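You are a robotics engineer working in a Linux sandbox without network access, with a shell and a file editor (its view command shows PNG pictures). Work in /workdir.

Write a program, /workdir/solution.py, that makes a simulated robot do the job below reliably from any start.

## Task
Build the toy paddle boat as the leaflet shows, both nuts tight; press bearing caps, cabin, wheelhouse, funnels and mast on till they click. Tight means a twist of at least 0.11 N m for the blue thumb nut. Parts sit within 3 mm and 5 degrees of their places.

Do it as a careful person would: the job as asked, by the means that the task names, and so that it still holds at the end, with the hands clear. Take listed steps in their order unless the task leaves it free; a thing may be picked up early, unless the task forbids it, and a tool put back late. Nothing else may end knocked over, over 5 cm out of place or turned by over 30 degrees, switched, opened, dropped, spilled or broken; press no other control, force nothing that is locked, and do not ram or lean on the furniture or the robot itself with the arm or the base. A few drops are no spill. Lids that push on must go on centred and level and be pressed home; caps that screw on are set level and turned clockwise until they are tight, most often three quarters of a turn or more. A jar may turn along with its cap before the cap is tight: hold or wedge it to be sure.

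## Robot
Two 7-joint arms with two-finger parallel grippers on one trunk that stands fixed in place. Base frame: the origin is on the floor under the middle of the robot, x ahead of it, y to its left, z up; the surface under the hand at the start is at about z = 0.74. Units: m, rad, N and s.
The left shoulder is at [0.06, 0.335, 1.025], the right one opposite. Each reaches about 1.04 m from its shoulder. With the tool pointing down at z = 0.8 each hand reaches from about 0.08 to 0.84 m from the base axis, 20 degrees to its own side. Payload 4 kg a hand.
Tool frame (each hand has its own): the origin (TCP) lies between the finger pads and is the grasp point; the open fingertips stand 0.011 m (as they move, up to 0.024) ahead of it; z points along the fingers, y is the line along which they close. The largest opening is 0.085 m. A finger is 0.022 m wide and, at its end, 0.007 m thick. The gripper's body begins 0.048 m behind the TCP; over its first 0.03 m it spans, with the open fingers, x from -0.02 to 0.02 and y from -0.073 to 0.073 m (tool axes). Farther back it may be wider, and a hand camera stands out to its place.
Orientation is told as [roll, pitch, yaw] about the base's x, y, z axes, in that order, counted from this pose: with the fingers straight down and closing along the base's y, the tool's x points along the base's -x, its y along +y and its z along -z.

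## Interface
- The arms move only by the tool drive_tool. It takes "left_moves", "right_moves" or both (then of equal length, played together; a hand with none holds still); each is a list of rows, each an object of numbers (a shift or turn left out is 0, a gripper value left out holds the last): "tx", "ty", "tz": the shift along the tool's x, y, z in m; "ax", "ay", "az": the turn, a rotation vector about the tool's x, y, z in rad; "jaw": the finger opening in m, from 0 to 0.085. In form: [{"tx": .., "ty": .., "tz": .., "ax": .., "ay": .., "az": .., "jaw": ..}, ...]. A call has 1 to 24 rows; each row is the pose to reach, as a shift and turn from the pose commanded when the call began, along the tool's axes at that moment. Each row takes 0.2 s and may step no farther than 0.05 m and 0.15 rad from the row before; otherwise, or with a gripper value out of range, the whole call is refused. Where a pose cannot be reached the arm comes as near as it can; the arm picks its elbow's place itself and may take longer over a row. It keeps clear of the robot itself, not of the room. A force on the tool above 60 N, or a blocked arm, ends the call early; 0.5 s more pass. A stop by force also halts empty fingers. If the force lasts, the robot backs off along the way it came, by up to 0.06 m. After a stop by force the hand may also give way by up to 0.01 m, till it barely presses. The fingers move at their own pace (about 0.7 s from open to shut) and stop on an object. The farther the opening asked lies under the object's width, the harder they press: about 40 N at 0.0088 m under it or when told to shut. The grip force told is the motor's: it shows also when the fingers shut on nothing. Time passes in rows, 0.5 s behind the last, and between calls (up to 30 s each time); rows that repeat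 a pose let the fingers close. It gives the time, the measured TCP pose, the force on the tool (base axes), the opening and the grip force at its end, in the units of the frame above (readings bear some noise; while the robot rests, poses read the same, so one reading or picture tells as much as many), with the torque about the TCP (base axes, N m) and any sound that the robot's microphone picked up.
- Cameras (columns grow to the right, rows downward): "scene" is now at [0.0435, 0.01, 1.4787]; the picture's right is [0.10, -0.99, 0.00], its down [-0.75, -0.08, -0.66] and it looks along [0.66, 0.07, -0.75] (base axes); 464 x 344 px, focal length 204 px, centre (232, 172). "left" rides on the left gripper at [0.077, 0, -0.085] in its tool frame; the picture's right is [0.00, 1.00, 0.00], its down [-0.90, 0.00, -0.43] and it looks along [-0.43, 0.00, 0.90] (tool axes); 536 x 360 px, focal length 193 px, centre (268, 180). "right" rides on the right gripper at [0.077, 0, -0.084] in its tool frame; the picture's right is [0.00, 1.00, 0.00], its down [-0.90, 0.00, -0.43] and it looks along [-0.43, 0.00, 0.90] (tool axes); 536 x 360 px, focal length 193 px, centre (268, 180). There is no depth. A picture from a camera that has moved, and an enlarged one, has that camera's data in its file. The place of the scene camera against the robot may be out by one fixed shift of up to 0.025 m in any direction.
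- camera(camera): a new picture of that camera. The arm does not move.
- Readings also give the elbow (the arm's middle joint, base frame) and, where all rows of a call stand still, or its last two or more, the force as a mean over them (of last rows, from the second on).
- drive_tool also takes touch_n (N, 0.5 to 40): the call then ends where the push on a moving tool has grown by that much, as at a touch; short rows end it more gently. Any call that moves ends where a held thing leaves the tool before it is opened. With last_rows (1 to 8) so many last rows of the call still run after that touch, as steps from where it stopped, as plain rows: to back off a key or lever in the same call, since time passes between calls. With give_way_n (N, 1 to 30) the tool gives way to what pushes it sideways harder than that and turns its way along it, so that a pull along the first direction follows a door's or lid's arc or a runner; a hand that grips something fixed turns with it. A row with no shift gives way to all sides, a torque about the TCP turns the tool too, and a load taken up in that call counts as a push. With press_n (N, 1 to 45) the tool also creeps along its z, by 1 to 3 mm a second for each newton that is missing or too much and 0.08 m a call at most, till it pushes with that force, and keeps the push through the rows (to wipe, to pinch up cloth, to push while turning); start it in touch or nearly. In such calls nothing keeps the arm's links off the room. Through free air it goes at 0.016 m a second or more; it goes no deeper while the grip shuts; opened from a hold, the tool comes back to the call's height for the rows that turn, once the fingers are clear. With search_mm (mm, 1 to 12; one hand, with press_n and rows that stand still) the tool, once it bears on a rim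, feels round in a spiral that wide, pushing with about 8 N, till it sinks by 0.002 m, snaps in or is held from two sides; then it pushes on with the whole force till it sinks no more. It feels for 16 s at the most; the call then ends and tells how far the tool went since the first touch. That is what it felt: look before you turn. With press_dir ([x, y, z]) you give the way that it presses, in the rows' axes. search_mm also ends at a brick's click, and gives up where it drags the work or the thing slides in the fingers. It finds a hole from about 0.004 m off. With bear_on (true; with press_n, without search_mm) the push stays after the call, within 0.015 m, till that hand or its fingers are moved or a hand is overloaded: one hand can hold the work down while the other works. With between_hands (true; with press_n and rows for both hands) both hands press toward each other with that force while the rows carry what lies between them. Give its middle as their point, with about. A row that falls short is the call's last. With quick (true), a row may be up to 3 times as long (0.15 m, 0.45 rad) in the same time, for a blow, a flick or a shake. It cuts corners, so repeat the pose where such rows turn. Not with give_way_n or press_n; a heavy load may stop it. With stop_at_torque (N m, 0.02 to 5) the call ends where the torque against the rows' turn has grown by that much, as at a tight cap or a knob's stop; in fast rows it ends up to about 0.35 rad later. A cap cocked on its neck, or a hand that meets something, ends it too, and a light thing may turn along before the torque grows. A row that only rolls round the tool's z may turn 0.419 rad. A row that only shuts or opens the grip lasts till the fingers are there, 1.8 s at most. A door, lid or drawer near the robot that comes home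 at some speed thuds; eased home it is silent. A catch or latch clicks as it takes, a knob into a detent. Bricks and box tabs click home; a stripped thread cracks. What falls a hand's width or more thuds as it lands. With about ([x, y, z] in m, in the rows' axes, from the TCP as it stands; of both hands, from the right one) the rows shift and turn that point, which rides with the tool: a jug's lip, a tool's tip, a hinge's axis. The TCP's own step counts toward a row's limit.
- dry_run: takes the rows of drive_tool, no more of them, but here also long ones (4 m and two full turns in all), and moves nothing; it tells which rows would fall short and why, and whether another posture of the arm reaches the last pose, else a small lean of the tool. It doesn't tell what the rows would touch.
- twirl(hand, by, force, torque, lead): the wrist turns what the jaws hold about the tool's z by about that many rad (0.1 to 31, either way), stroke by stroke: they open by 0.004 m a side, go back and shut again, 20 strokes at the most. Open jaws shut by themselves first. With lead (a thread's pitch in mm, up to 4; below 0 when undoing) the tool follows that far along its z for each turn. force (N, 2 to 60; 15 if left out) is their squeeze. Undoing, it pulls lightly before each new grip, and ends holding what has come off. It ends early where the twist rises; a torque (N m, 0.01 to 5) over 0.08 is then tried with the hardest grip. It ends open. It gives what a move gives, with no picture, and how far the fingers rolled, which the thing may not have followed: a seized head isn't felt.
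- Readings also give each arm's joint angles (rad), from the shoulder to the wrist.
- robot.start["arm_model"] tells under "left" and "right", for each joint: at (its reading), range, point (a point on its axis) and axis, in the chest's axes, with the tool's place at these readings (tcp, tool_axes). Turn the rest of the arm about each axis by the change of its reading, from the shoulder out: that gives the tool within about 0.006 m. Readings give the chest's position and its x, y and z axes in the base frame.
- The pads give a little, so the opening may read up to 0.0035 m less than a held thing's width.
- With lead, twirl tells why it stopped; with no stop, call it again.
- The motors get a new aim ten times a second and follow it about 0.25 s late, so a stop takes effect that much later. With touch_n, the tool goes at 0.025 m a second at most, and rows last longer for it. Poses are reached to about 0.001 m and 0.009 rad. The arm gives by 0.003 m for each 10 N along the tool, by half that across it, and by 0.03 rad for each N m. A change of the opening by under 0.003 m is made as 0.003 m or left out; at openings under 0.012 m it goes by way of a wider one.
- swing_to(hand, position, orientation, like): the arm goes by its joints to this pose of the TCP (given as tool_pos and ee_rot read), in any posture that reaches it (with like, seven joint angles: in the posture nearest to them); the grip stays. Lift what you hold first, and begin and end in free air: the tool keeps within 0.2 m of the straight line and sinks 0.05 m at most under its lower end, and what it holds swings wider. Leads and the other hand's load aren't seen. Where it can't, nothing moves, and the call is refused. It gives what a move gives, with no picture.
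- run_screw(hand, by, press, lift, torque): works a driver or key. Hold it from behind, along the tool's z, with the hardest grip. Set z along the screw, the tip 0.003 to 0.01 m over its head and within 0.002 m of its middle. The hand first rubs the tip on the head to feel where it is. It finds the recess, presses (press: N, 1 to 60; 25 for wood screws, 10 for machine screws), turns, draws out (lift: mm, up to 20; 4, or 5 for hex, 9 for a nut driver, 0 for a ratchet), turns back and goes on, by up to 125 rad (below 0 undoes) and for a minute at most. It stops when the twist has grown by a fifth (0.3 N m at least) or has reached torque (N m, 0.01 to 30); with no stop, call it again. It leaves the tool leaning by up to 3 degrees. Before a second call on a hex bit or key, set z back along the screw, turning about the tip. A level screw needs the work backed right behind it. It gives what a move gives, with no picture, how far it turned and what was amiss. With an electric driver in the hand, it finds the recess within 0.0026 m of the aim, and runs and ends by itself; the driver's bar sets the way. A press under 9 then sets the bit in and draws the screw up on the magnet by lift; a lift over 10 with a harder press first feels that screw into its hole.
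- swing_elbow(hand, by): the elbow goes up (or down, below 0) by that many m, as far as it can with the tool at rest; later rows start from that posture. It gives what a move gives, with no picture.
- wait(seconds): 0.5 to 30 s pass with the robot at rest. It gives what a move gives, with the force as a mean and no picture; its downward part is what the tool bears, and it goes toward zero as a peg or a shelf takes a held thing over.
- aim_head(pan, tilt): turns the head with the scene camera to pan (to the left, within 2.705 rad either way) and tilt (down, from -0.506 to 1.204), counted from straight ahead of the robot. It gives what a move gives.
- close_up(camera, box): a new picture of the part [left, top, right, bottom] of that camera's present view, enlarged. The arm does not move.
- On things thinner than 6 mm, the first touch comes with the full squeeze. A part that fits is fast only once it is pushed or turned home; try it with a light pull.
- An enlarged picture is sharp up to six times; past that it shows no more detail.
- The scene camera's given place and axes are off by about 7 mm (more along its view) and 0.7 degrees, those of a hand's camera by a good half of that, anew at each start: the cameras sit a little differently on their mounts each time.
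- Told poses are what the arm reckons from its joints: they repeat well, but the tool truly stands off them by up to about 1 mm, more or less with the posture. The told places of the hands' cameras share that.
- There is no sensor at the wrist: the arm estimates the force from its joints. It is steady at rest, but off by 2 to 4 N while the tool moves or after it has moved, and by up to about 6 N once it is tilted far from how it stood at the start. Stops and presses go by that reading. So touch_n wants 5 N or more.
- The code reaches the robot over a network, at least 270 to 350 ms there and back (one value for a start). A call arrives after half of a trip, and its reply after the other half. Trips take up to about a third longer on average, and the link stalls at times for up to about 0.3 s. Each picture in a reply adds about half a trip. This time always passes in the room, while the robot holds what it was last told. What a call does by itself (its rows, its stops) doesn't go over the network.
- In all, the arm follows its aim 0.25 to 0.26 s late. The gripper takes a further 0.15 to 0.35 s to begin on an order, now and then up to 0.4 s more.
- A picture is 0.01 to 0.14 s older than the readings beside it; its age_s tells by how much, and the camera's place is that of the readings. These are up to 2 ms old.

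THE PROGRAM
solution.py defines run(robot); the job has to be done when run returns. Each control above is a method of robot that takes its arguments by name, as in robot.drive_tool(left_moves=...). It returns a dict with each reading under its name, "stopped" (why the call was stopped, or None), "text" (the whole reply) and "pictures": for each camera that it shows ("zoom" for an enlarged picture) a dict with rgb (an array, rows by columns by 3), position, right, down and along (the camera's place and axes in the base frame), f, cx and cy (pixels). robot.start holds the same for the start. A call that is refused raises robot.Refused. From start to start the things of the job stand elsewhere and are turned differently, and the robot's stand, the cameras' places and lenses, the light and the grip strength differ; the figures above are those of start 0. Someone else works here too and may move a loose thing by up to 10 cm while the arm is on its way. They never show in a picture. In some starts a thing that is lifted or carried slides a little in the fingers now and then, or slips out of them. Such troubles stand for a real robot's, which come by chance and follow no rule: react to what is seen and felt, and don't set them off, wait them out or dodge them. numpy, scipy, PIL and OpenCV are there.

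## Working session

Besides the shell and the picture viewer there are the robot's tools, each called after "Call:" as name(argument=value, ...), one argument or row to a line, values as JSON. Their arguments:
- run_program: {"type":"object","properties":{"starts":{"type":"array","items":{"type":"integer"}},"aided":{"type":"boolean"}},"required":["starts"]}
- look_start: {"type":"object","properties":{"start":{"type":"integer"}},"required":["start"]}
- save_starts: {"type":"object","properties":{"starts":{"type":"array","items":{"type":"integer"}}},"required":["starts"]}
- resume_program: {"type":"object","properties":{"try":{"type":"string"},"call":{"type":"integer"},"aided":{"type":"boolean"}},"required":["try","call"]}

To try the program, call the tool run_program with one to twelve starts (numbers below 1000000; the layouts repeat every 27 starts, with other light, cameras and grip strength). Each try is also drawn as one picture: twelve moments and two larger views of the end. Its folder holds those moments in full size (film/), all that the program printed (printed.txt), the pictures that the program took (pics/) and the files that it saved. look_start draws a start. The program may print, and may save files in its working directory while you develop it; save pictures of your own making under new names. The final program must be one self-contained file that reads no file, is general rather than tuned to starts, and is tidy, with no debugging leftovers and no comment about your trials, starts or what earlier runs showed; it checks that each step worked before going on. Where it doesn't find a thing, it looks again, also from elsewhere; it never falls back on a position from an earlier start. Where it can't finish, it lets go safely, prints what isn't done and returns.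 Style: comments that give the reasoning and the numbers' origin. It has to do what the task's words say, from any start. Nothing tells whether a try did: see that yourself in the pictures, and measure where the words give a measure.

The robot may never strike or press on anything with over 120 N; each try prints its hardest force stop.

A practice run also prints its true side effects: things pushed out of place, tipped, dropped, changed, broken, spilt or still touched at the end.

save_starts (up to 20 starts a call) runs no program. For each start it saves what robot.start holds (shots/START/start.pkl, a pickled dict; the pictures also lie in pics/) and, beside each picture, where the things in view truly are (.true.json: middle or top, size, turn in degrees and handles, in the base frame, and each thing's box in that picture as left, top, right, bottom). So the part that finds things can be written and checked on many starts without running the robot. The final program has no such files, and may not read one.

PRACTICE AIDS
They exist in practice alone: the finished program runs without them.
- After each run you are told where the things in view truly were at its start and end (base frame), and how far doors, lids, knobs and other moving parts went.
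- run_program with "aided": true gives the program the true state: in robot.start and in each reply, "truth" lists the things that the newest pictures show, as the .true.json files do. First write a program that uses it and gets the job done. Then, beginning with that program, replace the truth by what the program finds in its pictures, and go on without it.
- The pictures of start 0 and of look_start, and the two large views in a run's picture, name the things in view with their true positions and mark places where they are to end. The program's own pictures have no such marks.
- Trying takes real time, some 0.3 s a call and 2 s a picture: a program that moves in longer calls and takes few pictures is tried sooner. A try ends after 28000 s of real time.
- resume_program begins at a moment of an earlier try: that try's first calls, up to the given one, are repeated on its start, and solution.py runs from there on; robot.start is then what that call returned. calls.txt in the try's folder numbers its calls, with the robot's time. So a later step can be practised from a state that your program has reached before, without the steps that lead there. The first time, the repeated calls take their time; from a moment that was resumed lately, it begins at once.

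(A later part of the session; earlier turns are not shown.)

```bash
cd /workdir && ls -la . src dev tools && wc -l src/*.py && cat src/10_geometry.py src/20_parts.py
```

```text
.:
total 124
drwxr-xr-x 11 agent agent  4096 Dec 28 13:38 .
drwxr-xr-x 22 root  root   4096 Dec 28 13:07 ..
drwxr-xr-x  2 agent agent  4096 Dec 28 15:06 __pycache__
drwxr-xr-x  2 agent agent  4096 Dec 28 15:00 dev
drwxr-xr-x  2 agent agent  4096 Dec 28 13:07 pics
drwxr-xr-x 31 agent agent  4096 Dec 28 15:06 runs
drwxr-xr-x 22 agent agent  4096 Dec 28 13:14 shots
-rw-r--r--  1 agent agent 79938 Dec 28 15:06 solution.py
drwxr-xr-x  2 agent agent  4096 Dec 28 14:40 src
drwxr-xr-x  3 agent agent  4096 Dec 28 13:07 start0
drwxr-xr-x  2 agent agent  4096 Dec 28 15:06 tools
drwxr-xr-x  3 agent agent  4096 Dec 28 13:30 view

dev:
total 100
drwxr-xr-x  2 agent agent  4096 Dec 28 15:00 .
drwxr-xr-x 11 agent agent  4096 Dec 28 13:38 ..
-rw-r--r--  1 agent agent  2384 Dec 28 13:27 ba.py
-rw-r--r--  1 agent agent   885 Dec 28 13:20 e1.py
-rw-r--r--  1 agent agent  2052 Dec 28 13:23 e2.py
-rw-r--r--  1 agent agent  1283 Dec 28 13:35 e3.py
-rw-r--r--  1 agent agent   753 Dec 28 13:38 e4.py
-rw-r--r--  1 agent agent   706 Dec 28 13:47 e5.py
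-rw-r--r--  1 agent agent   493 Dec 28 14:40 e6.py
-rw-r--r--  1 agent agent  1110 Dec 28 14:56 e7.py
-rw-r--r--  1 agent agent  1228 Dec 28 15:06 e8.py
-rw-r--r--  1 agent agent  3793 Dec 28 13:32 fingfit.py
-rw-r--r--  1 agent agent 12624 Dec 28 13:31 geo.pkl
-rw-r--r--  1 agent agent  4881 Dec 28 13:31 geofit.py
-rw-r--r--  1 agent agent  3845 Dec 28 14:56 harness.py
-rw-r--r--  1 agent agent  3537 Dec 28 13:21 lib0.py
-rw-r--r--  1 agent agent  5550 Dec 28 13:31 models.py
-rw-r--r--  1 agent agent  2277 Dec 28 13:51 off.py
-rw-r--r--  1 agent agent  1438 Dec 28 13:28 ortho.py
-rw-r--r--  1 agent agent  1210 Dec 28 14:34 tfind.py

src:
total 84
drwxr-xr-x  2 agent agent  4096 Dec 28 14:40 .
drwxr-xr-x 11 agent agent  4096 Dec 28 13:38 ..
-rw-r--r--  1 agent agent  8928 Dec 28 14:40 10_geometry.py
-rw-r--r--  1 agent agent  7225 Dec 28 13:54 20_parts.py
-rw-r--r--  1 agent agent  9408 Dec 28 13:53 30_vision.py
-rw-r--r--  1 agent agent 12135 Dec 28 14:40 40_find.py
-rw-r--r--  1 agent agent  7712 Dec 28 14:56 50_hand.py
-rw-r--r--  1 agent agent  4933 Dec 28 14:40 60_plan.py
-rw-r--r--  1 agent agent 13246 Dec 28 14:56 70_build.py

tools:
total 32
drwxr-xr-x  2 agent agent 4096 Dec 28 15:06 .
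drwxr-xr-x 11 agent agent 4096 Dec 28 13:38 ..
-rwxr-xr-x  1 agent agent  170 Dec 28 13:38 mk.sh
-rwxr-xr-x  1 agent agent   63 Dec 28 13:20 mk0.sh
-rw-r--r--  1 agent agent  478 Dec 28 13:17 montage.py
-rw-r--r--  1 agent agent  364 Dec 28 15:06 nut.py
-rwxr-xr-x  1 agent agent  256 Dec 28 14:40 res.sh
-rw-r--r--  1 agent agent 1011 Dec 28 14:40 shots.py
  204 src/10_geometry.py
  158 src/20_parts.py
  186 src/30_vision.py
  231 src/40_find.py
  152 src/50_hand.py
   89 src/60_plan.py
  264 src/70_build.py
 1284 total
from collections import namedtuple
from functools import cached_property
from itertools import product

import cv2
import numpy as np
from scipy.ndimage import gaussian_filter1d
from scipy.spatial.transform import Rotation

UP = np.array([0.0, 0.0, 1.0])


# ---------------------------------------------------------------- poses

def pose(at=(0, 0, 0), turn=(0, 0, 0)):
    """A 4 x 4 pose from a place and a rotation vector."""
    T = np.eye(4)
    T[:3, :3] = Rotation.from_rotvec(turn).as_matrix()
    T[:3, 3] = at
    return T


def flat(x, y, z=0.0, yaw=0.0):
    """An upright pose."""
    return pose((x, y, z), (0, 0, yaw))


def inv(T):
    out = np.eye(4)
    out[:3, :3] = T[:3, :3].T
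    out[:3, 3] = -T[:3, :3].T @ T[:3, 3]
    return out


def apply(T, points):
    return np.asarray(points, float) @ T[:3, :3].T + T[:3, 3]


def turn_of(T):
    return Rotation.from_matrix(T[:3, :3]).as_rotvec()


def yaw_of(T):
    return np.arctan2(T[1, 0], T[0, 0])


def wrap(angle):
    return (angle + np.pi) % (2 * np.pi) - np.pi


def norm(v):
    return np.linalg.norm(v, axis=-1)


def unit(v):
    v = np.asarray(v, float)
    return v / np.maximum(norm(v), 1e-12)[..., None]


def shifted(T, by):
    """The pose T moved by a vector in base axes."""
    return pose(by) @ T


# ---------------------------------------------------------------- shapes

def rectangle(length, width, x=0.0, y=0.0):
    return np.array([[-1, -1], [1, -1], [1, 1], [-1, 1]]) * [length / 2, width / 2] + [x, y]


class Shape:
    """What a camera and a gripper need to know of a rigid thing.

    edges:  rows of point, tangent, the normals of the two faces that meet there, and whether
            they meet in a crease (if not, the edge shows only as an outline)
    skin:   rows of point, normal and paint, spread over the surface
    solids: convex pieces, as rows of planes, which hide what lies behind them
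    """

    def __init__(self, spacing=1.5):
        self.edges, self.skin, self.solids = np.zeros((0, 13)), np.zeros((0, 7)), []
        self.edge_step, self.skin_step = spacing, 2 * spacing

    @cached_property
    def cloud(self):
        """Points all over the finished shape, to keep the hand clear of."""
        return np.vstack([self.edges[:, :3], self.skin[:, :3]])

    def _edge(self, points, tangent, first, second, crease):
        rows = [np.broadcast_to(a, points.shape) for a in (points, tangent, first, second)]
        self.edges = np.vstack([self.edges, np.column_stack(rows + [np.full(len(points), float(crease))])])

    def _line(self, a, b, first, second, crease=True):
        count = max(1, round(norm(b - a) / self.edge_step + 0.013))
        self._edge(a + np.outer((np.arange(count) + 0.5) / count, b - a), unit(b - a), first, second, crease)

    def _skin(self, points, normals, paint):
        rows = np.column_stack([points, np.broadcast_to(normals, points.shape), np.full(len(points), paint)])
        self.skin = np.vstack([self.skin, rows])

    def _spread(self, low, high):
        count = max(1, round((high - low) / self.skin_step))
        return low + (high - low) * (np.arange(count) + 0.5) / count

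    def solid(self, outline, low, high):
        """A convex piece over a counter-clockwise outline that only hides things."""
        outline = np.asarray(outline, float)
        side = unit(np.roll(outline, -1, 0) - outline) @ [[0, -1], [1, 0]]
        planes = np.column_stack([side, np.zeros(len(side)), (side * outline).sum(1)])
        self.solids.append(np.vstack([planes, [0, 0, 1, high], [0, 0, -1, -low]]))
        return self

    def wall(self, outline, low, high, paint, inward=False):
        """The upright faces along an outline, facing out of it or into it."""
        corners = np.column_stack([outline, np.zeros(len(outline))])
        along = np.roll(corners, -1, 0) - corners
        facing = np.cross(unit(along), UP) * (-1 if inward else 1)
        for k, (a, d, n) in enumerate(zip(corners, along, facing)):
            self._line(a + high * UP, a + d + high * UP, n, UP)
            self._line(a + low * UP, a + d + low * UP, n, -UP)
            self._line(a + low * UP, a + high * UP, n, facing[k - 1], n @ facing[k - 1] < 0.5)
            s, z = np.meshgrid(self._spread(0, norm(d)), self._spread(low, high))
            self._skin(a + np.outer(s, unit(d)) + np.outer(z, UP), n, paint)
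        return self

    def face(self, outline, z, paint, normal=UP):
        outline = np.asarray(outline, np.float32)
        (x0, y0), (x1, y1) = outline.min(0), outline.max(0)
        inside = [(x, y, z) for x in self._spread(x0, x1) for y in self._spread(y0, y1)
                  if cv2.pointPolygonTest(outline, (float(x), float(y)), False) > 0]
        self._skin(np.array(inside), normal, paint)
        return self

    def prism(self, outline, low, high, paint):
        self.wall(outline, low, high, paint).solid(outline, low, high)
        return self.face(outline, high, paint).face(outline, low, paint, -UP)

    def turned(self, profile, paint, x=0.0, y=0.0, solid=True):
        """A body of revolution; the profile's (radius, height) pairs run up its outside."""
        profile = np.asarray(profile, float)
        step = np.diff(profile, axis=0)
        facing = unit(step) @ [[0, -1], [1, 0]]
        count = 8 * int(np.clip(round(profile[:, 0].max() / 2 + 0.013), 3, 10))
        angle = (np.arange(count) + 0.5) * 2 * np.pi / count

        def spin(r, z, angles=angle):
            return np.column_stack([r * np.cos(angles), r * np.sin(angles), np.full(len(angles), z)])

        for k in range(1, len(profile) - 1):
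            self._edge(spin(*profile[k]) + [x, y, 0], spin(1, 0, angle + np.pi / 2), spin(*facing[k - 1]),
                       spin(*facing[k]), facing[k - 1] @ facing[k] < 0.85)
        for start, d, n in zip(profile, step, facing):
            for r, z in start + np.outer(self._spread(0, norm(d)), unit(d)):
                around = np.linspace(0, 2 * np.pi, max(3, round(2 * np.pi * r / self.skin_step)), False)
                self._skin(spin(r, z, around) + [x, y, 0], spin(*n, around), paint)
            if abs(d[1]) > 1.2:
                lines = max(1, round(norm(d) / self.edge_step + 0.013))
                for r, z in start + np.outer((np.arange(lines) + 0.5) / lines, d):
                    self._edge(spin(r, z) + [x, y, 0], spin(*unit(d)), spin(*n, angle - np.pi / count),
                               spin(*n, angle + np.pi / count), False)
            if solid and d[1] > 0:
                sides = spin(*n, np.arange(16) * np.pi / 8)
                planes = np.column_stack([sides, n @ start * 0.985 + 0.015 * n[1] * start[1] + sides @ [x, y, 0]])
                self.solids.append(np.vstack([planes, [0, 0, 1, start[1] + d[1]], [0, 0, -1, -start[1]]]))
        return self

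    def peg(self, radius, low, high, paint, x=0.0, y=0.0, chamfer=0.0):
        top = [(radius, high - chamfer), (radius - chamfer, high)] if chamfer else [(radius, high)]
        return self.turned([(0, low), (radius, low)] + top + [(0, high)], paint, x, y)

    def add(self, other, T=np.eye(4), solids_only=False):
        """Take in another shape that stands at pose T."""
        R, at = T[:3, :3], T[:3, 3]
        self.solids += [np.column_stack([s[:, :3] @ R.T, s[:, 3] + s[:, :3] @ R.T @ at]) for s in other.solids]
        if not solids_only:
            edges, skin = other.edges.copy(), other.skin.copy()
            edges[:, :12] = (edges[:, :12].reshape(-1, 3) @ R.T).reshape(-1, 12)
            skin[:, :6] = (skin[:, :6].reshape(-1, 3) @ R.T).reshape(-1, 6)
            edges[:, :3] += at
            skin[:, :3] += at
            self.edges, self.skin = np.vstack([self.edges, edges]), np.vstack([self.skin, skin])
        return self

    def hides(self, points, eye, margin=-0.15):
        """Which points lie behind this shape, grown by margin, as seen from eye."""
        if not self.solids or not len(points):
            return np.zeros(len(points), bool)
        planes = np.vstack(self.solids).astype(np.float32)
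        first = np.cumsum([0] + [len(s) for s in self.solids[:-1]])
        out = points.astype(np.float32) @ planes[:, :3].T - planes[:, 3] - np.float32(margin)
        rate = (eye - points).astype(np.float32) @ planes[:, :3].T
        rate[np.abs(rate) < 1e-6] = 1e-6
        t = -out / rate
        enter = np.maximum.reduceat(np.where(rate < 0, t, 0), first, axis=1)
        leave = np.minimum.reduceat(np.where(rate > 0, t, 1), first, axis=1)
        return (np.maximum(enter, 0) < np.minimum(leave, 1)).any(1)

    def edges_seen(self, eye):
        """Indices of the edge rows that show from eye."""
        e = self.edges
        view = eye - e[:, :3]
        first, second = (view * e[:, 6:9]).sum(1) > 0, (view * e[:, 9:12]).sum(1) > 0
        rows = np.flatnonzero((first != second) | (first & second & (e[:, 12] > 0)))
        return rows[~self.hides(e[rows, :3], eye)]


# ---------------------------------------------------------------- the kit

# All sizes of the kit were measured in enlarged pictures from three sides. A part's origin is
# the middle of its underside and its x points to the bow; the hull shares the deck's origin.
PAINTS = RED, ORANGE, YELLOW, CREAM, WHITE, BLUE, BLACK, GREEN, PURPLE, STEEL, TOP, ANY = range(12)

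PLAN = np.array([(-104.5, -48), (50.5, -48), (70.6, -42), (88.5, -27), (104.5, 0),
                 (88.5, 27), (70.6, 42), (50.5, 48), (-104.5, 48)])
RIM, FLOOR, DECK_TOP = 38.0, 4.0, 3.0
STUDS = (36.7, -89.7)
AXLE_X, ARM_Y = -141.95, 35.0
BLOCK_X = -33.6


def hull_shape():
    side = unit(np.roll(PLAN, -1, 0) - PLAN) @ [[0, -1], [1, 0]]
    before = np.roll(side, 1, 0)
    inner = PLAN - 2.9 * (side + before) / (1 + (side * before).sum(1))[:, None]
    s = Shape().wall(PLAN, 0, RIM, RED).wall(inner, FLOOR, RIM, RED, inward=True)
    s.solid(PLAN, 0, FLOOR).face(inner, FLOOR, RED)
    for k in range(len(PLAN)):
        s.solid([PLAN[k - 1], PLAN[k], inner[k], inner[k - 1]], 0, RIM)
    for x in STUDS:
        s.peg(6, FLOOR, RIM, RED, x).peg(3, RIM, 53.9, WHITE, x, chamfer=0.6)
    s.wall(rectangle(43.2, 37.2, -45.5), FLOOR, 10.9, RED, inward=True)
    s.wall(rectangle(47.8, 41.8, -45.5), FLOOR, 10.9, RED)
    for sign in (-1, 1):
        s.turned([(14.7, FLOOR), (14.7, 9.9), (12.5, 9.9), (12.5, FLOOR)], RED, 4.6, 22 * sign, solid=False)
        y = ARM_Y * sign
        for a, b in ((-159.5, AXLE_X - 3.75), (AXLE_X + 3.75, -104.5)):
            s.prism(rectangle(b - a, 11.8, (a + b) / 2, y), 14.4, 37.8, RED)
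        s.solid(rectangle(9.5, 12.2, AXLE_X, y), 14.4, 28)
        for x in (AXLE_X - 10, AXLE_X + 10):
            s.peg(2.15, 37.8, 43.2, RED, x, y)
    return s


def deck_shape():
    s = Shape().prism(PLAN, 0, DECK_TOP, CREAM).prism(rectangle(61.9, 45.9, BLOCK_X), DECK_TOP, 12.9, CREAM)
    for x in STUDS:
        s.turned([(4.5, DECK_TOP), (3.5, DECK_TOP), (3.5, 2)], ANY, x, solid=False)
    for y in (-31, 31):
        s.peg(3.9, DECK_TOP, 11.1, CREAM, 15.5, y, chamfer=0.8)
    return s.peg(7, DECK_TOP, 13.6, CREAM, 72.7, chamfer=0.8)


def wheel_shape():
    """The wheel lying on its rims; the paddles only hide things, for they may stand at any angle."""
    half = Shape().peg(26.9, 21.5, 24.2, YELLOW).peg(7, 24.2, 27.3, YELLOW).peg(3, 27.3, 39.7, WHITE)
    core = Shape().peg(21, 0, 21.5, YELLOW)
    core.edges = core.edges[:0]
    half.add(core)
    return Shape().add(half, pose((0, 0, 26.6), (np.pi / 2, 0, 0))).add(half, pose((0, 0, 26.6), (-np.pi / 2, 0, 0)))


def cabin_shape():
    s = Shape().prism(rectangle(67.9, 51.9), 0, 33, WHITE).prism(rectangle(13.6, 15.6, 17), 33, 41.1, WHITE)
    porthole = Shape().turned([(4.9, -0.1), (4.9, 0.1), (0, 0.1)], ANY, solid=False)
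    for sign in (-1, 1):
        s.peg(5.95, 33, 42.4, WHITE, -21.2, 14.1 * sign, chamfer=0.8)
        for x in (-20.3, -0.2, 19.9):
            s.add(porthole, pose((x, 25.95 * sign, 17.9), (-sign * np.pi / 2, 0, 0)))
    return s


def wheelhouse_shape():
    s = Shape().prism(rectangle(25.9, 32), 0, 24.8, BLUE).prism(rectangle(31.9, 37.9, 1), 24.8, 27, WHITE)
    return s.peg(3, 27, 35, WHITE, -3, chamfer=0.6)


def sailor_shape(paint):
    s = Shape().turned([(0, 0), (8.7, 0), (8.7, 10.5), (8, 18.6), (3.9, 21.4)], paint)
    s.turned([(3.9, 21.4), (6.9, 26.1), (6.9, 31.3)], ANY)
    return s.turned([(6.9, 31.3), (8, 31.3), (8, 34.3), (0, 35.5)], WHITE)


def ring_shape():
    s = Shape().turned([(9.4, 0), (14, 0), (17, 3), (17, 6.9), (14, 9.9), (9.4, 9.9), (7.5, 8), (7.5, 1.9),
                        (9.4, 0)], ORANGE, solid=False)
    for angle in np.arange(12) * np.pi / 6:
        s.add(Shape().solid(rectangle(6, 7, 11.5), 0, 9), flat(0, 0, 0, angle))
    return s


def funnel_shape():
    s = Shape().turned([(0, 0), (9.4, 0), (9.4, 30)], RED)
    return s.turned([(9.4, 30), (10.4, 30), (10.4, 37.9), (6.3, 37.9), (6.3, 36.9)], BLACK)


def mast_shape():
    s = Shape().turned([(0, 0), (9.1, 0), (9.1, 8.5), (3.85, 12.6), (3.85, 38.7)], YELLOW)
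    return s.turned([(3.85, 38.7), (6, 41.8), (6, 44.8), (4, 46.9), (0, 46.9)], GREEN)


SHAPES = {
    "hull": hull_shape(),
    "weight": Shape().turned([(0, 0), (11, 0), (12, 1), (12, 19), (11, 20), (0, 20)], STEEL),
    "float": Shape().prism(rectangle(41.8, 35.7), 0, 27.2, ORANGE),
    "wheel": wheel_shape(),
    "cap": Shape().prism(rectangle(29.8, 11.5), 0, 11.3, BLACK),
    "deck": deck_shape(),
    "nut": Shape().turned([(0, 0), (10.7, 0), (10.7, 12.7), (9.6, 16.7), (0, 18)], BLUE),
    "purple sailor": sailor_shape(PURPLE),
    "green sailor": sailor_shape(GREEN),
    "ring": ring_shape(),
    "cabin": cabin_shape(),
    "wheelhouse": wheelhouse_shape(),
    "funnel": funnel_shape(),
    "mast": mast_shape(),
}

# The leaflet is an A3 sheet that leans back by 0.48 rad; its origin is the middle of its foot.
LEAFLET = Shape(6).add(Shape(6).prism(rectangle(300, 420, 150), -1, 0, ANY), pose(turn=(0, 0.48 - np.pi / 2, 0)))


# ---------------------------------------------------------------- the gripper

def tip_ahead(width):
    """How far the fingertips stand ahead of the TCP: they swing on a 36.9 x 43.6 mm link."""
    return 10.9 + np.sqrt(36.9 ** 2 + 43.6 ** 2 - (36.9 - (85.4 - width) / 2) ** 2) - 43.6


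def pads_shape(width):
    """The finger pads in the tool frame: 22 x 37.5 mm with round tips, rubber on a grey plate."""
    angle = np.linspace(0, np.pi / 2, 5)
    corner = np.column_stack([6.2 + 4.8 * np.cos(angle), 4.8 * np.sin(angle) - 4.8])
    outline = np.vstack([[(-11, -37.45), (11, -37.45)], corner, corner[::-1] * [-1, 1]])
    pad = Shape().wall(outline, -1.55, 0, BLACK).wall(outline, -6.6, -1.55, ANY).solid(outline, -6.6, 0)
    pad.solid(rectangle(27, 40, 0, -61.5), -14, -1)
    T = pose((0, width / 2 + 0.05, tip_ahead(width)), (np.pi / 2, 0, 0))
    return Shape().add(pad, T).add(pad, flat(0, 0, 0, np.pi) @ T)


def gripper_boxes(width):
    """Boxes (low corner, high corner) in the tool frame that hold the whole hand."""
    y, z = width / 2, tip_ahead(width)
    finger = [((-11, y, z - 38), (11, y + 7, z - 3)),           # pad
              ((-9, y, z - 3), (9, y + 7, z)),                  # its round tip
              ((-8, y + 7, z - 38), (8, y + 13, z - 7)),        # bracket
              ((-14, y, z - 56), (14, y + 18, z - 37)),         # knuckle
              ((-14, y + 18, z - 58), (14, y + 32, z - 42)),    # end of the outer link
              ((-20, 0, -100), (20, 73, z - 56))]               # links
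    boxes = finger + [((x0, -y1, z0), (x1, -y0, z1)) for (x0, y0, z0), (x1, y1, z1) in finger]
    boxes += [((-20, -40, -80), (20, 40, -48)),                 # palm
              ((-42, -45, -135), (42, 45, -75)),                # body
              ((-50, -52, -330), (75, 52, -130)),               # wrist
              ((56, -24, -125), (108, 24, -70))]                # camera
    return np.array(boxes, float)


def gripper_shape(width):
    """The hand as something that hides the view of its own camera."""
    s = Shape()
    for low, high in gripper_boxes(width)[:-2]:
        s.solid(rectangle(*(high - low)[:2], *((high + low) / 2)[:2]), low[2], high[2])
    return s
```

```bash
cd /workdir && cat src/30_vision.py src/40_find.py
```

```text
# ---------------------------------------------------------------- pictures

class Picture:
    """A hand camera's picture with the camera's pose and the hand that blocks part of it."""

    def __init__(self, data, camera, tool, width, table_tint=None):
        self.rgb = data["rgb"].astype(np.float32)
        self.f, self.centre = data["f"], np.array([data["cx"], data["cy"]]) - 0.5
        self.size = np.array(self.rgb.shape[1::-1])
        self.camera, self.eye = camera, camera[:3, 3]
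        self.tool, self.width = tool, width
        self.hand = Shape().add(gripper_shape(width), tool)
        self.table_tint = table_tint
        self._slopes = {}

    @cached_property
    def paints(self):
        return paint_map(self)

    def project(self, points):
        q = (points - self.eye) @ self.camera[:3, :3]
        return q[..., :2] / np.maximum(q[..., 2:], 1.0) * self.f + self.centre

    def on_level(self, pixels, z):
        """Where the rays through these pixels meet the level z."""
        q = (np.asarray(pixels, float) - self.centre) / self.f
        rays = np.concatenate([q, np.ones_like(q[..., :1])], -1) @ self.camera[:3, :3].T
        return self.eye + rays * (z - self.eye[2]) / np.minimum(rays[..., 2:], -1e-3)

    def inside(self, pixels, border=3):
        return ((pixels >= border) & (pixels < self.size - 1 - border)).all(-1)

    def scale(self, point):
        """Pixels to the millimetre at a point."""
        return self.f / max((point - self.eye) @ self.camera[:3, 2], 1.0)

    def flow(self, points):
        """How the pixels of these points move as the points do (n x 2 x 3)."""
        q = (points - self.eye) @ self.camera[:3, :3]
        R = self.camera[:3, :3].T
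        return (R[:2] - (q[:, :2] / q[:, 2:])[:, :, None] * R[2]) * (self.f / q[:, 2])[:, None, None]

    def edges(self, shape, T, blockers=None, border=3):
        """The edge points of a shape at pose T that show here, their pixels and their normals."""
        rows = shape.edges[shape.edges_seen(apply(inv(T), self.eye))]
        points = apply(T, rows[:, :3])
        keep = self.inside(self.project(points), border)
        for other in blockers if blockers is not None else [self.hand]:
            keep[keep] = ~other.hides(points[keep], self.eye, margin=0.6)
        points, tangents = points[keep], rows[keep, 3:6] @ T[:3, :3].T
        along = np.einsum("nij,nj->ni", self.flow(points), tangents)
        keep = norm(along) > 0.25 * norm(self.flow(points)[:, 0])     # not edges seen end-on
        return points[keep], self.project(points[keep]), unit(along[keep]) @ [[0, 1], [-1, 0]]

    def slopes(self, blur):
        """The colour gradient's products xx, xy, yy, scaled so that a step reads as its height."""
        blur = round(max(blur, 0.8), 1)
        if blur not in self._slopes:
            soft = cv2.GaussianBlur(self.rgb, (0, 0), blur)
            gx, gy = (cv2.Sobel(soft, -1, *d, scale=blur * 2.5 / 8) for d in ((1, 0), (0, 1)))
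            self._slopes[blur] = np.dstack([(gx * gx).sum(2), (gx * gy).sum(2), (gy * gy).sum(2)])
        return self._slopes[blur]

    def edge_score(self, pixels, normals, blur):
        """0 to 1: how clearly the picture has an edge of the right direction at each pixel."""
        index = np.clip(np.rint(pixels).astype(int), 0, self.size - 1)
        xx, xy, yy = np.moveaxis(self.slopes(blur)[index[..., 1], index[..., 0]], -1, 0)
        nx, ny = normals.T.astype(np.float32)
        across = xx * (nx * nx) + xy * (2 * nx * ny) + yy * (ny * ny)
        step = np.maximum(np.sqrt(np.maximum(across, 0)) - np.sqrt(np.maximum(xx + yy - across, 0)), 0)
        return step / (step + 25) * self.inside(pixels, 0)

    def profiles(self, pixels, normals, reach):
        """Edges along each normal: the offsets tried, and each peak's strength and exact offset."""
        offsets = np.arange(-np.ceil(reach), np.ceil(reach) + 0.1, 0.5)
        line = pixels[:, None] + offsets[:, None] * normals[:, None]
        sideways = (normals @ [[0, 1], [-1, 0]])[:, None]
        colours = sum(cv2.remap(self.rgb, (line + k * sideways).astype(np.float32), None, cv2.INTER_LINEAR,
                                borderMode=cv2.BORDER_REPLICATE) for k in (-1.5, 0, 1.5)) / 3
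        slope = 2 * norm(gaussian_filter1d(colours, 1.6, axis=1, order=1, mode="nearest"))
        before, here, after = slope[:, :-2], slope[:, 1:-1], slope[:, 2:]
        fine = 0.25 * (before - after) / np.minimum(before - 2 * here + after, -1e-6)
        return here * ((here > before) & (here >= after)), offsets[1:-1] + np.clip(fine, -0.5, 0.5)


class Guess:
    """A pose and its covariance: shifts (mm) of the pose's origin, then turns (rad), in base axes."""

    def __init__(self, T, spread, axes=np.eye(3)):
        self.T = T
        spread = np.asarray(spread, float)
        both = np.kron(np.eye(2), axes)
        self.cov = both @ (np.diag(spread ** 2) if spread.ndim == 1 else spread) @ both.T
        self.support = 0.0

    @property
    def at(self):
        return self.T[:3, 3]

    def moved(self, step):
        T = pose(turn=step[3:]) @ self.T
        T[:3, 3] = self.at + step[:3]
        return T


def hunt(shape, T, picture, shifts, turns=(0.0,), blockers=None, step=1.0):
    """The best of a grid of shifts and turns about the vertical, judged by the picture's edges."""
    best = (-1.0, T)
    blur = 0.6 * step * picture.scale(T[:3, 3])
    for turn in turns:
        turned = pose(turn=(0, 0, turn)) @ T
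        turned[:3, 3] = T[:3, 3]
        points, _, normals = picture.edges(shape, turned, blockers)
        if len(points) < 12:
            continue
        every = max(1, len(points) // 150)
        pixels = picture.project(points[::every] + shifts[:, None])
        scores = picture.edge_score(pixels, normals[::every], blur).mean(1)
        best = max(best, (scores.max(), shifted(turned, shifts[scores.argmax()])), key=lambda b: b[0])
    return best


def grid(*axes):
    """All shifts within (reach, step) along x, y and, if given, z."""
    axes = list(axes) + [(0, 1)] * (3 - len(axes))
    spans = [np.arange(-np.floor(r / s), np.floor(r / s) + 1) * s for r, s in axes]
    return np.stack(np.meshgrid(*spans), -1).reshape(-1, 3)


def align(views, guess, start, capture):
    """Pull the edges of (shape, picture, blockers) views onto the pictures' edges.

    The search narrows from capture (mm) to about a pixel. Returns the step from the guess, the
    information that the pictures gave and the share of edge points that found their edge.
    """
    step = np.r_[start[:3, 3] - guess.at, turn_of(start @ inv(guess.T))]
    prior = np.linalg.inv(guess.cov)
    for narrow in (1.0, 0.5, 0.0):
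        T, lines = guess.moved(step), []
        for shape, picture, blockers in views:
            points, pixels, normals = picture.edges(shape, T, blockers)
            if len(points) < 12:
                continue
            width = max(1.5, capture * narrow * picture.scale(points.mean(0)))
            push = np.einsum("ni,nij->nj", normals, picture.flow(points))
            jacobian = np.hstack([push, np.cross(points - T[:3, 3], push)])
            lines.append((jacobian, width) + picture.profiles(pixels, normals, 3 * width + 1))
        if not lines:
            return step, np.zeros((6, 6)), 0.0
        here = step.copy()
        for tighten in (1.0, 1.0, 0.8, 0.65, 0.5):
            information, pull, found = np.zeros((6, 6)), np.zeros(6), []
            for jacobian, width, strength, offsets in lines:
                off = offsets - (jacobian @ (step - here))[:, None]
                sigma = max(1.2, width * tighten)
                pick = (np.arange(len(off)), (strength ** 0.7 * np.exp(-0.5 * (off / sigma) ** 2)).argmax(1))
                clear = strength[pick] ** 2 / (strength[pick] ** 2 + 6 ** 2)     # 6 levels/px: well over the grain
                weight = clear / (1 + (off[pick] / (0.6 * sigma)) ** 2) / 1.5 ** 2
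                information += jacobian.T @ (jacobian * weight[:, None])
                pull += jacobian.T @ (weight * off[pick])
                found.append((np.abs(off[pick]) < 1.3) & (strength[pick] > 3.5))
            step = step + np.linalg.solve(information + prior, pull - prior @ step)
    return step, information, np.concatenate(found).mean()


def refine(shape, guess, picture, blockers=None, start=None, capture=0.8):
    """A better guess of a shape's pose from one more picture."""
    points = picture.edges(shape, guess.T, blockers)[0]
    if len(points) < 12:
        return Guess(guess.T, guess.cov)
    # The camera's pose is good to 0.12 mm and 1 mrad. Distance shows only as size, and an
    # outline is good to some 0.04 mm a side, so small things tell their distance poorly.
    ray = points.mean(0) - picture.eye
    size = 3 * points.std(0).max()
    noise = np.diag([0.12 ** 2] * 3 + [0.001 ** 2] * 3)
    noise[:3, :3] += np.outer(ray, ray) * (0.08 / size) ** 2
    loose = Guess(guess.T, guess.cov + noise)
    step, information, support = align([(shape, picture, blockers)], loose, guess.T if start is None else start,
                                       capture)
    gain = guess.cov @ np.linalg.inv(loose.cov)
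    known = np.linalg.solve(np.eye(6) + information @ noise, information)
    better = Guess(guess.moved(gain @ step), np.linalg.inv(np.linalg.inv(guess.cov) + known))
    better.support = support
    return better


# ---------------------------------------------------------------- finding things

TABLE_Z = 740.0
WORK_AREA = np.array([[515, -560], [1090, 660]])     # the table's top as far as a part can be

# How many there are; the paint that gives it away, with that patch's height and size; the turn
# after which it looks the same again (0: round); and its rank: a piece of a large thing can pass
# for a small thing, so where two claim one place the lower rank wins.
Kind = namedtuple("Kind", "count paint height size period rank")
KINDS = {
    "hull": Kind(1, RED, 20, 110, 2 * np.pi, 0),
    "deck": Kind(1, CREAM, 6, 110, 2 * np.pi, 1),
    "wheel": Kind(1, YELLOW, 40, 50, np.pi, 2),
    "cabin": Kind(1, WHITE, 30, 55, 2 * np.pi, 2),
    "float": Kind(1, ORANGE, 22, 40, np.pi, 3),
    "ring": Kind(1, ORANGE, 8, 45, 0, 3),
    "wheelhouse": Kind(1, WHITE, 27, 32, 2 * np.pi, 3),
    "funnel": Kind(2, BLACK, 35, 24, 0, 4),
    "nut": Kind(2, BLUE, 12, 20, 0, 4),
    "mast": Kind(1, YELLOW, 10, 16, 0, 4),
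    "purple sailor": Kind(1, PURPLE, 12, 12, 0, 4),
    "green sailor": Kind(1, GREEN, 12, 12, 0, 4),
    "cap": Kind(2, BLACK, 9, 18, np.pi, 4),
    "weight": Kind(2, STEEL, 20, 24, 0, 5),
}


def paint_map(picture):
    """The paint of each pixel (ANY where it is none of the kit's).

    Light and colour cast are taken out by comparing with the table, which fills most of a
    view. The limits lie midway between the hues and strengths measured on the parts.
    """
    logs = np.log(cv2.GaussianBlur(picture.rgb, (0, 0), 0.8) + 8)
    tint = logs[..., ::2] - logs[..., 1:2]
    pixels = np.stack(np.meshgrid(*(np.arange(2, n, 5) for n in picture.size)), -1).reshape(-1, 2)
    ground = picture.on_level(pixels, TABLE_Z)
    keep = ((ground[:, :2] > WORK_AREA[0]) & (ground[:, :2] < WORK_AREA[1])).all(1)
    keep[keep] = ~picture.hand.hides(ground[keep], picture.eye)
    u, v = pixels[keep if keep.sum() > 50 else slice(None)].T
    table = picture.table_tint if picture.table_tint is not None else np.median(tint[v, u], 0)
    for radius in (0.15, 0.08, 0.06):
        near = norm(tint[v, u] - table) < radius
        if near.sum() > 30:
            table = tint[v, u][near].mean(0)
    picture.table_tint = table
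    level = np.median(logs[v, u][near] if near.sum() > 30 else logs[v, u], 0)
    a, b = np.moveaxis(tint - table, -1, 0)
    hue, strength, bright = np.degrees(np.arctan2(b, a)), np.hypot(a, b), (logs - level).max(2)
    paints = np.full(hue.shape, ANY, np.uint8)
    paints[(strength < 0.18) & (bright > min(0.17, np.log(258) - level.min() - 0.02))] = WHITE
    paints[(strength < 0.35) & (bright < -0.5)] = BLACK
    paints[(hue > -80) & (hue < -35) & (strength > 0.17) & (bright > -0.25)] = CREAM
    for paint, low, high, least in ((RED, -27, 15, 0.45), (ORANGE, -69, -27, 0.5), (YELLOW, -100, -69, 0.45),
                                    (GREEN, -170, -105, 0.22), (BLUE, 105, 165, 0.24), (PURPLE, 30, 90, 0.22)):
        paints[(hue > low) & (hue < high) & (strength > least)] = paint
    return paints


def spots(picture, paint, height, size):
    """Where on the table something of this paint and size may stand, likeliest first."""
    if paint == STEEL:      # it mirrors the room and has no colour: go by the round edge of its top
        corners = picture.on_level(picture.size * np.array([[0, 0], [0, 1], [1, 0], [1, 1]]), TABLE_Z + height)
        low = np.maximum(corners[:, :2].min(0), WORK_AREA[0])
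        high = np.minimum(corners[:, :2].max(0), WORK_AREA[1])
        if (high - low).min() < size:
            return np.zeros((0, 3))
        ground = np.stack(np.meshgrid(*map(np.arange, low, high), [TABLE_Z + height]), -1)[:, :, 0]
        above = cv2.remap(picture.rgb, picture.project(ground).astype(np.float32), None, cv2.INTER_LINEAR)
        gx, gy = (cv2.Sobel(cv2.GaussianBlur(above, (0, 0), 1), -1, *d) / 3 for d in ((1, 0), (0, 1)))
        heat = 0
        for angle in np.arange(24) * np.pi / 12:
            c, s = np.cos(angle), np.sin(angle)
            step = np.maximum(norm(gx * c + gy * s) - norm(gx * s - gy * c), 0)
            heat += np.roll(step / (step + 25) / 24, np.rint(-11.5 * np.array([s, c])).astype(int), (0, 1))
        span, least = size, 0.25
    else:
        span = size * picture.f / (picture.eye[2] - TABLE_Z - height)
        heat, least = cv2.GaussianBlur((picture.paints == paint).astype(np.float32), (0, 0), 0.3 * span), 0.2
    window = np.ones((int(span / 2) | 1,) * 2, np.uint8)
    v, u = np.nonzero((heat > least) & (heat == cv2.dilate(heat, window)))
    order = np.argsort(-heat[v, u])
    v, u = v[order], u[order]
    places = ground[v, u] if paint == STEEL else picture.on_level(np.column_stack([u, v]), TABLE_Z + height)
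    kept = []
    for place in places[((places[:, :2] > WORK_AREA[0]) & (places[:, :2] < WORK_AREA[1])).all(1)]:
        if all(norm(place - other) > size / 2 for other in kept):
            kept.append(place)
    return np.array(kept).reshape(-1, 3)


def likeness(shape, paint, T, picture, blockers):
    """How well a picture bears out a shape at pose T, by its edges and its paints: 0 to 1.

    None if too little of it, or of the paint that gives it away, would show here to tell.
    """
    eye = apply(inv(T), picture.eye)
    _, pixels, normals = picture.edges(shape, T, blockers)
    if len(pixels) < 0.55 * len(shape.edges_seen(eye)):
        return None
    scores = picture.edge_score(pixels, normals, 0.5 * picture.scale(T[:3, 3]))
    # A real thing has edges all round; a shadow or a corner of something else has a weak side.
    around = np.argsort(np.arctan2(*(pixels - pixels.mean(0)).T))
    score = (scores.mean() + min(scores[side].mean() for side in np.array_split(around, 5))) / 2
    skin = shape.skin[shape.skin[:, 6] != ANY]
    skin = skin[::1 + len(skin) // 1500]
    facing = (unit(eye - skin[:, :3]) * skin[:, 3:6]).sum(1)
    points = apply(T, skin[:, :3])
    shown = (facing > 0.3) & picture.inside(picture.project(points))
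    shown[shown] = ~shape.hides(skin[shown, :3], eye)
    for other in blockers:
        shown[shown] = ~other.hides(points[shown], picture.eye)
    u, v = np.rint(picture.project(points[shown])).astype(int).T
    wanted, seen, facing = skin[shown, 6], picture.paints[v, u], facing[shown]
    if facing[wanted == paint].sum() < 4:       # under 36 mm2
        return None
    # Pale paints in the shade look like the table, and steel looks like whatever it mirrors.
    right = (seen == wanted) | (np.isin(wanted, (WHITE, CREAM, STEEL)) & np.isin(seen, (WHITE, CREAM, ANY)))
    for each in np.unique(wanted):
        weight = facing * (wanted == each)
        if each == paint or weight.sum() > 0.25 * facing.sum():
            score *= min(1.0, (right * weight).sum() / weight.sum() / 0.6) ** 2
    return score


def settle(shape, period, T, picture, blockers, reach, any_heading=False):
    """The pose on the table, within reach of T, that suits the picture best."""
    radius = norm(shape.edges[:, :2]).max()
    step = max(1.2, radius / 22, 0.8 / picture.scale(T[:3, 3]))
    if period and any_heading:
        turns = np.linspace(0, period, int(period * radius / (2.5 * step)), False)
        T = hunt(shape, T, picture, grid((reach, 1.5 * step), (reach, 1.5 * step)), turns, blockers, 1.5 * step)[1]
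        reach = 2 * step
    turns = np.arange(-2, 3) * step / radius if period else (0.0,)
    T = hunt(shape, T, picture, grid((reach, step), (reach, step)), turns, blockers, step)[1]
    guess = Guess(T, [3, 3, 0.3, 1e-4, 1e-4, 0.08 if period else 1e-4])
    return guess.moved(align([(shape, picture, blockers)], guess, T, step)[0])


def find_leaflet(pictures):
    """The leaflet's pose, from its long straight edges in wide pictures of the table's far side."""
    best = (-1.0, None)
    shifts = grid((150, 6), (260, 6))
    for yaw in np.arange(-0.6, 0.61, 0.03):
        T, scores = flat(940, 50, TABLE_Z, yaw), 0
        for picture in pictures:
            points, _, normals = picture.edges(LEAFLET, T)
            scores += picture.edge_score(picture.project(points + shifts[:, None]), normals, 1.5).sum(1)
        best = max(best, (scores.max(), shifted(T, shifts[scores.argmax()])), key=lambda b: b[0])
    return best[1]


class Thing:
    """Something that stands on the table."""

    def __init__(self, kind, shape, T, score=1.0):
        self.kind, self.shape, self.T, self.score = kind, shape, T, score

    @property
    def at(self):
        return self.T[:3, 3]

    @property
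    def points(self):
        return apply(self.T, self.shape.cloud)

    @property
    def body(self):
        return Shape().add(self.shape, self.T, solids_only=True)

    def overlaps(self, other):
        outlines = (cv2.convexHull(t.points[:, :2].astype(np.float32)) for t in (self, other))
        return cv2.intersectConvexConvex(*outlines)[0] > 25


class Table:
    """All that has been seen on the table. The boat counts as one thing, the hull."""
    SURE = 0.23     # parts score 0.4 to 0.7, dull steel down to 0.25, the bare table under 0.1

    def __init__(self, leaflet):
        self.leaflet = Thing("leaflet", LEAFLET, leaflet)
        self.things = []
        self.shapes = dict(SHAPES)
        self.left = {kind: KINDS[kind].count for kind in KINDS}

    def of_kind(self, kind):
        """The things of a kind that are still to be fitted, as far as they have been found."""
        return sorted((t for t in self.things if t.kind == kind), key=lambda t: -t.score)[:self.left[kind]]

    def blockers(self, picture, near, things):
        """What may stand between the camera and a place."""
        around = [t.body for t in things if norm(t.at - near) < 120 + norm(t.shape.cloud).max()]
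        return [picture.hand, self.leaflet.body] + around

    def mark(self, kind):
        """The paint that gives a kind away, with that patch's height and size."""
        if kind == "hull" and not self.left["deck"]:
            return CREAM, RIM, KINDS[kind].size
        return KINDS[kind].paint, KINDS[kind].height, KINDS[kind].size

    def judge(self, thing, picture, reach, any_heading=False):
        """The thing as this picture shows it near its place, or None if the picture can't tell."""
        if not picture.inside(picture.project(thing.points)).any():
            return None
        blockers = self.blockers(picture, thing.at, [t for t in self.things if t is not thing and not t.overlaps(thing)])
        T = settle(thing.shape, KINDS[thing.kind].period, thing.T, picture, blockers, reach, any_heading)
        score = likeness(thing.shape, self.mark(thing.kind)[0], T, picture, blockers)
        return None if score is None else Thing(thing.kind, thing.shape, T, score)

    def update(self, picture, kinds=KINDS):
        """Drop what the picture no longer shows, then explain whatever else it does show."""
        for thing in list(self.things):
            seen = self.judge(thing, picture, 4) if thing.kind in kinds else None
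            if seen and seen.score < 0.7 * self.SURE:
                self.things.remove(thing)
            elif seen and seen.score > 0.9 * thing.score:
                thing.T, thing.score = seen.T, seen.score
        for kind in (k for k in KINDS if k in kinds and self.left[k]):
            paint, height, size = self.mark(kind)
            places = spots(picture, paint, height, size)
            known = [t.body for t in self.things if t.kind == kind or KINDS[t.kind].rank < KINDS[kind].rank]
            for blocker in [picture.hand, self.leaflet.body] + known:
                places = places[~blocker.hides(places, picture.eye, margin=2.0)]
            for x, y, _ in places[:5]:
                seen = self.judge(Thing(kind, self.shapes[kind], flat(x, y, TABLE_Z)), picture, 8 + size / 4, True)
                if seen and seen.score > self.SURE and not seen.overlaps(self.leaflet):
                    rivals = [t for t in self.things if t.overlaps(seen)]
                    if all((KINDS[kind].rank, -seen.score) < (KINDS[t.kind].rank, -t.score) for t in rivals):
                        self.things = [t for t in self.things if t not in rivals] + [seen]
```

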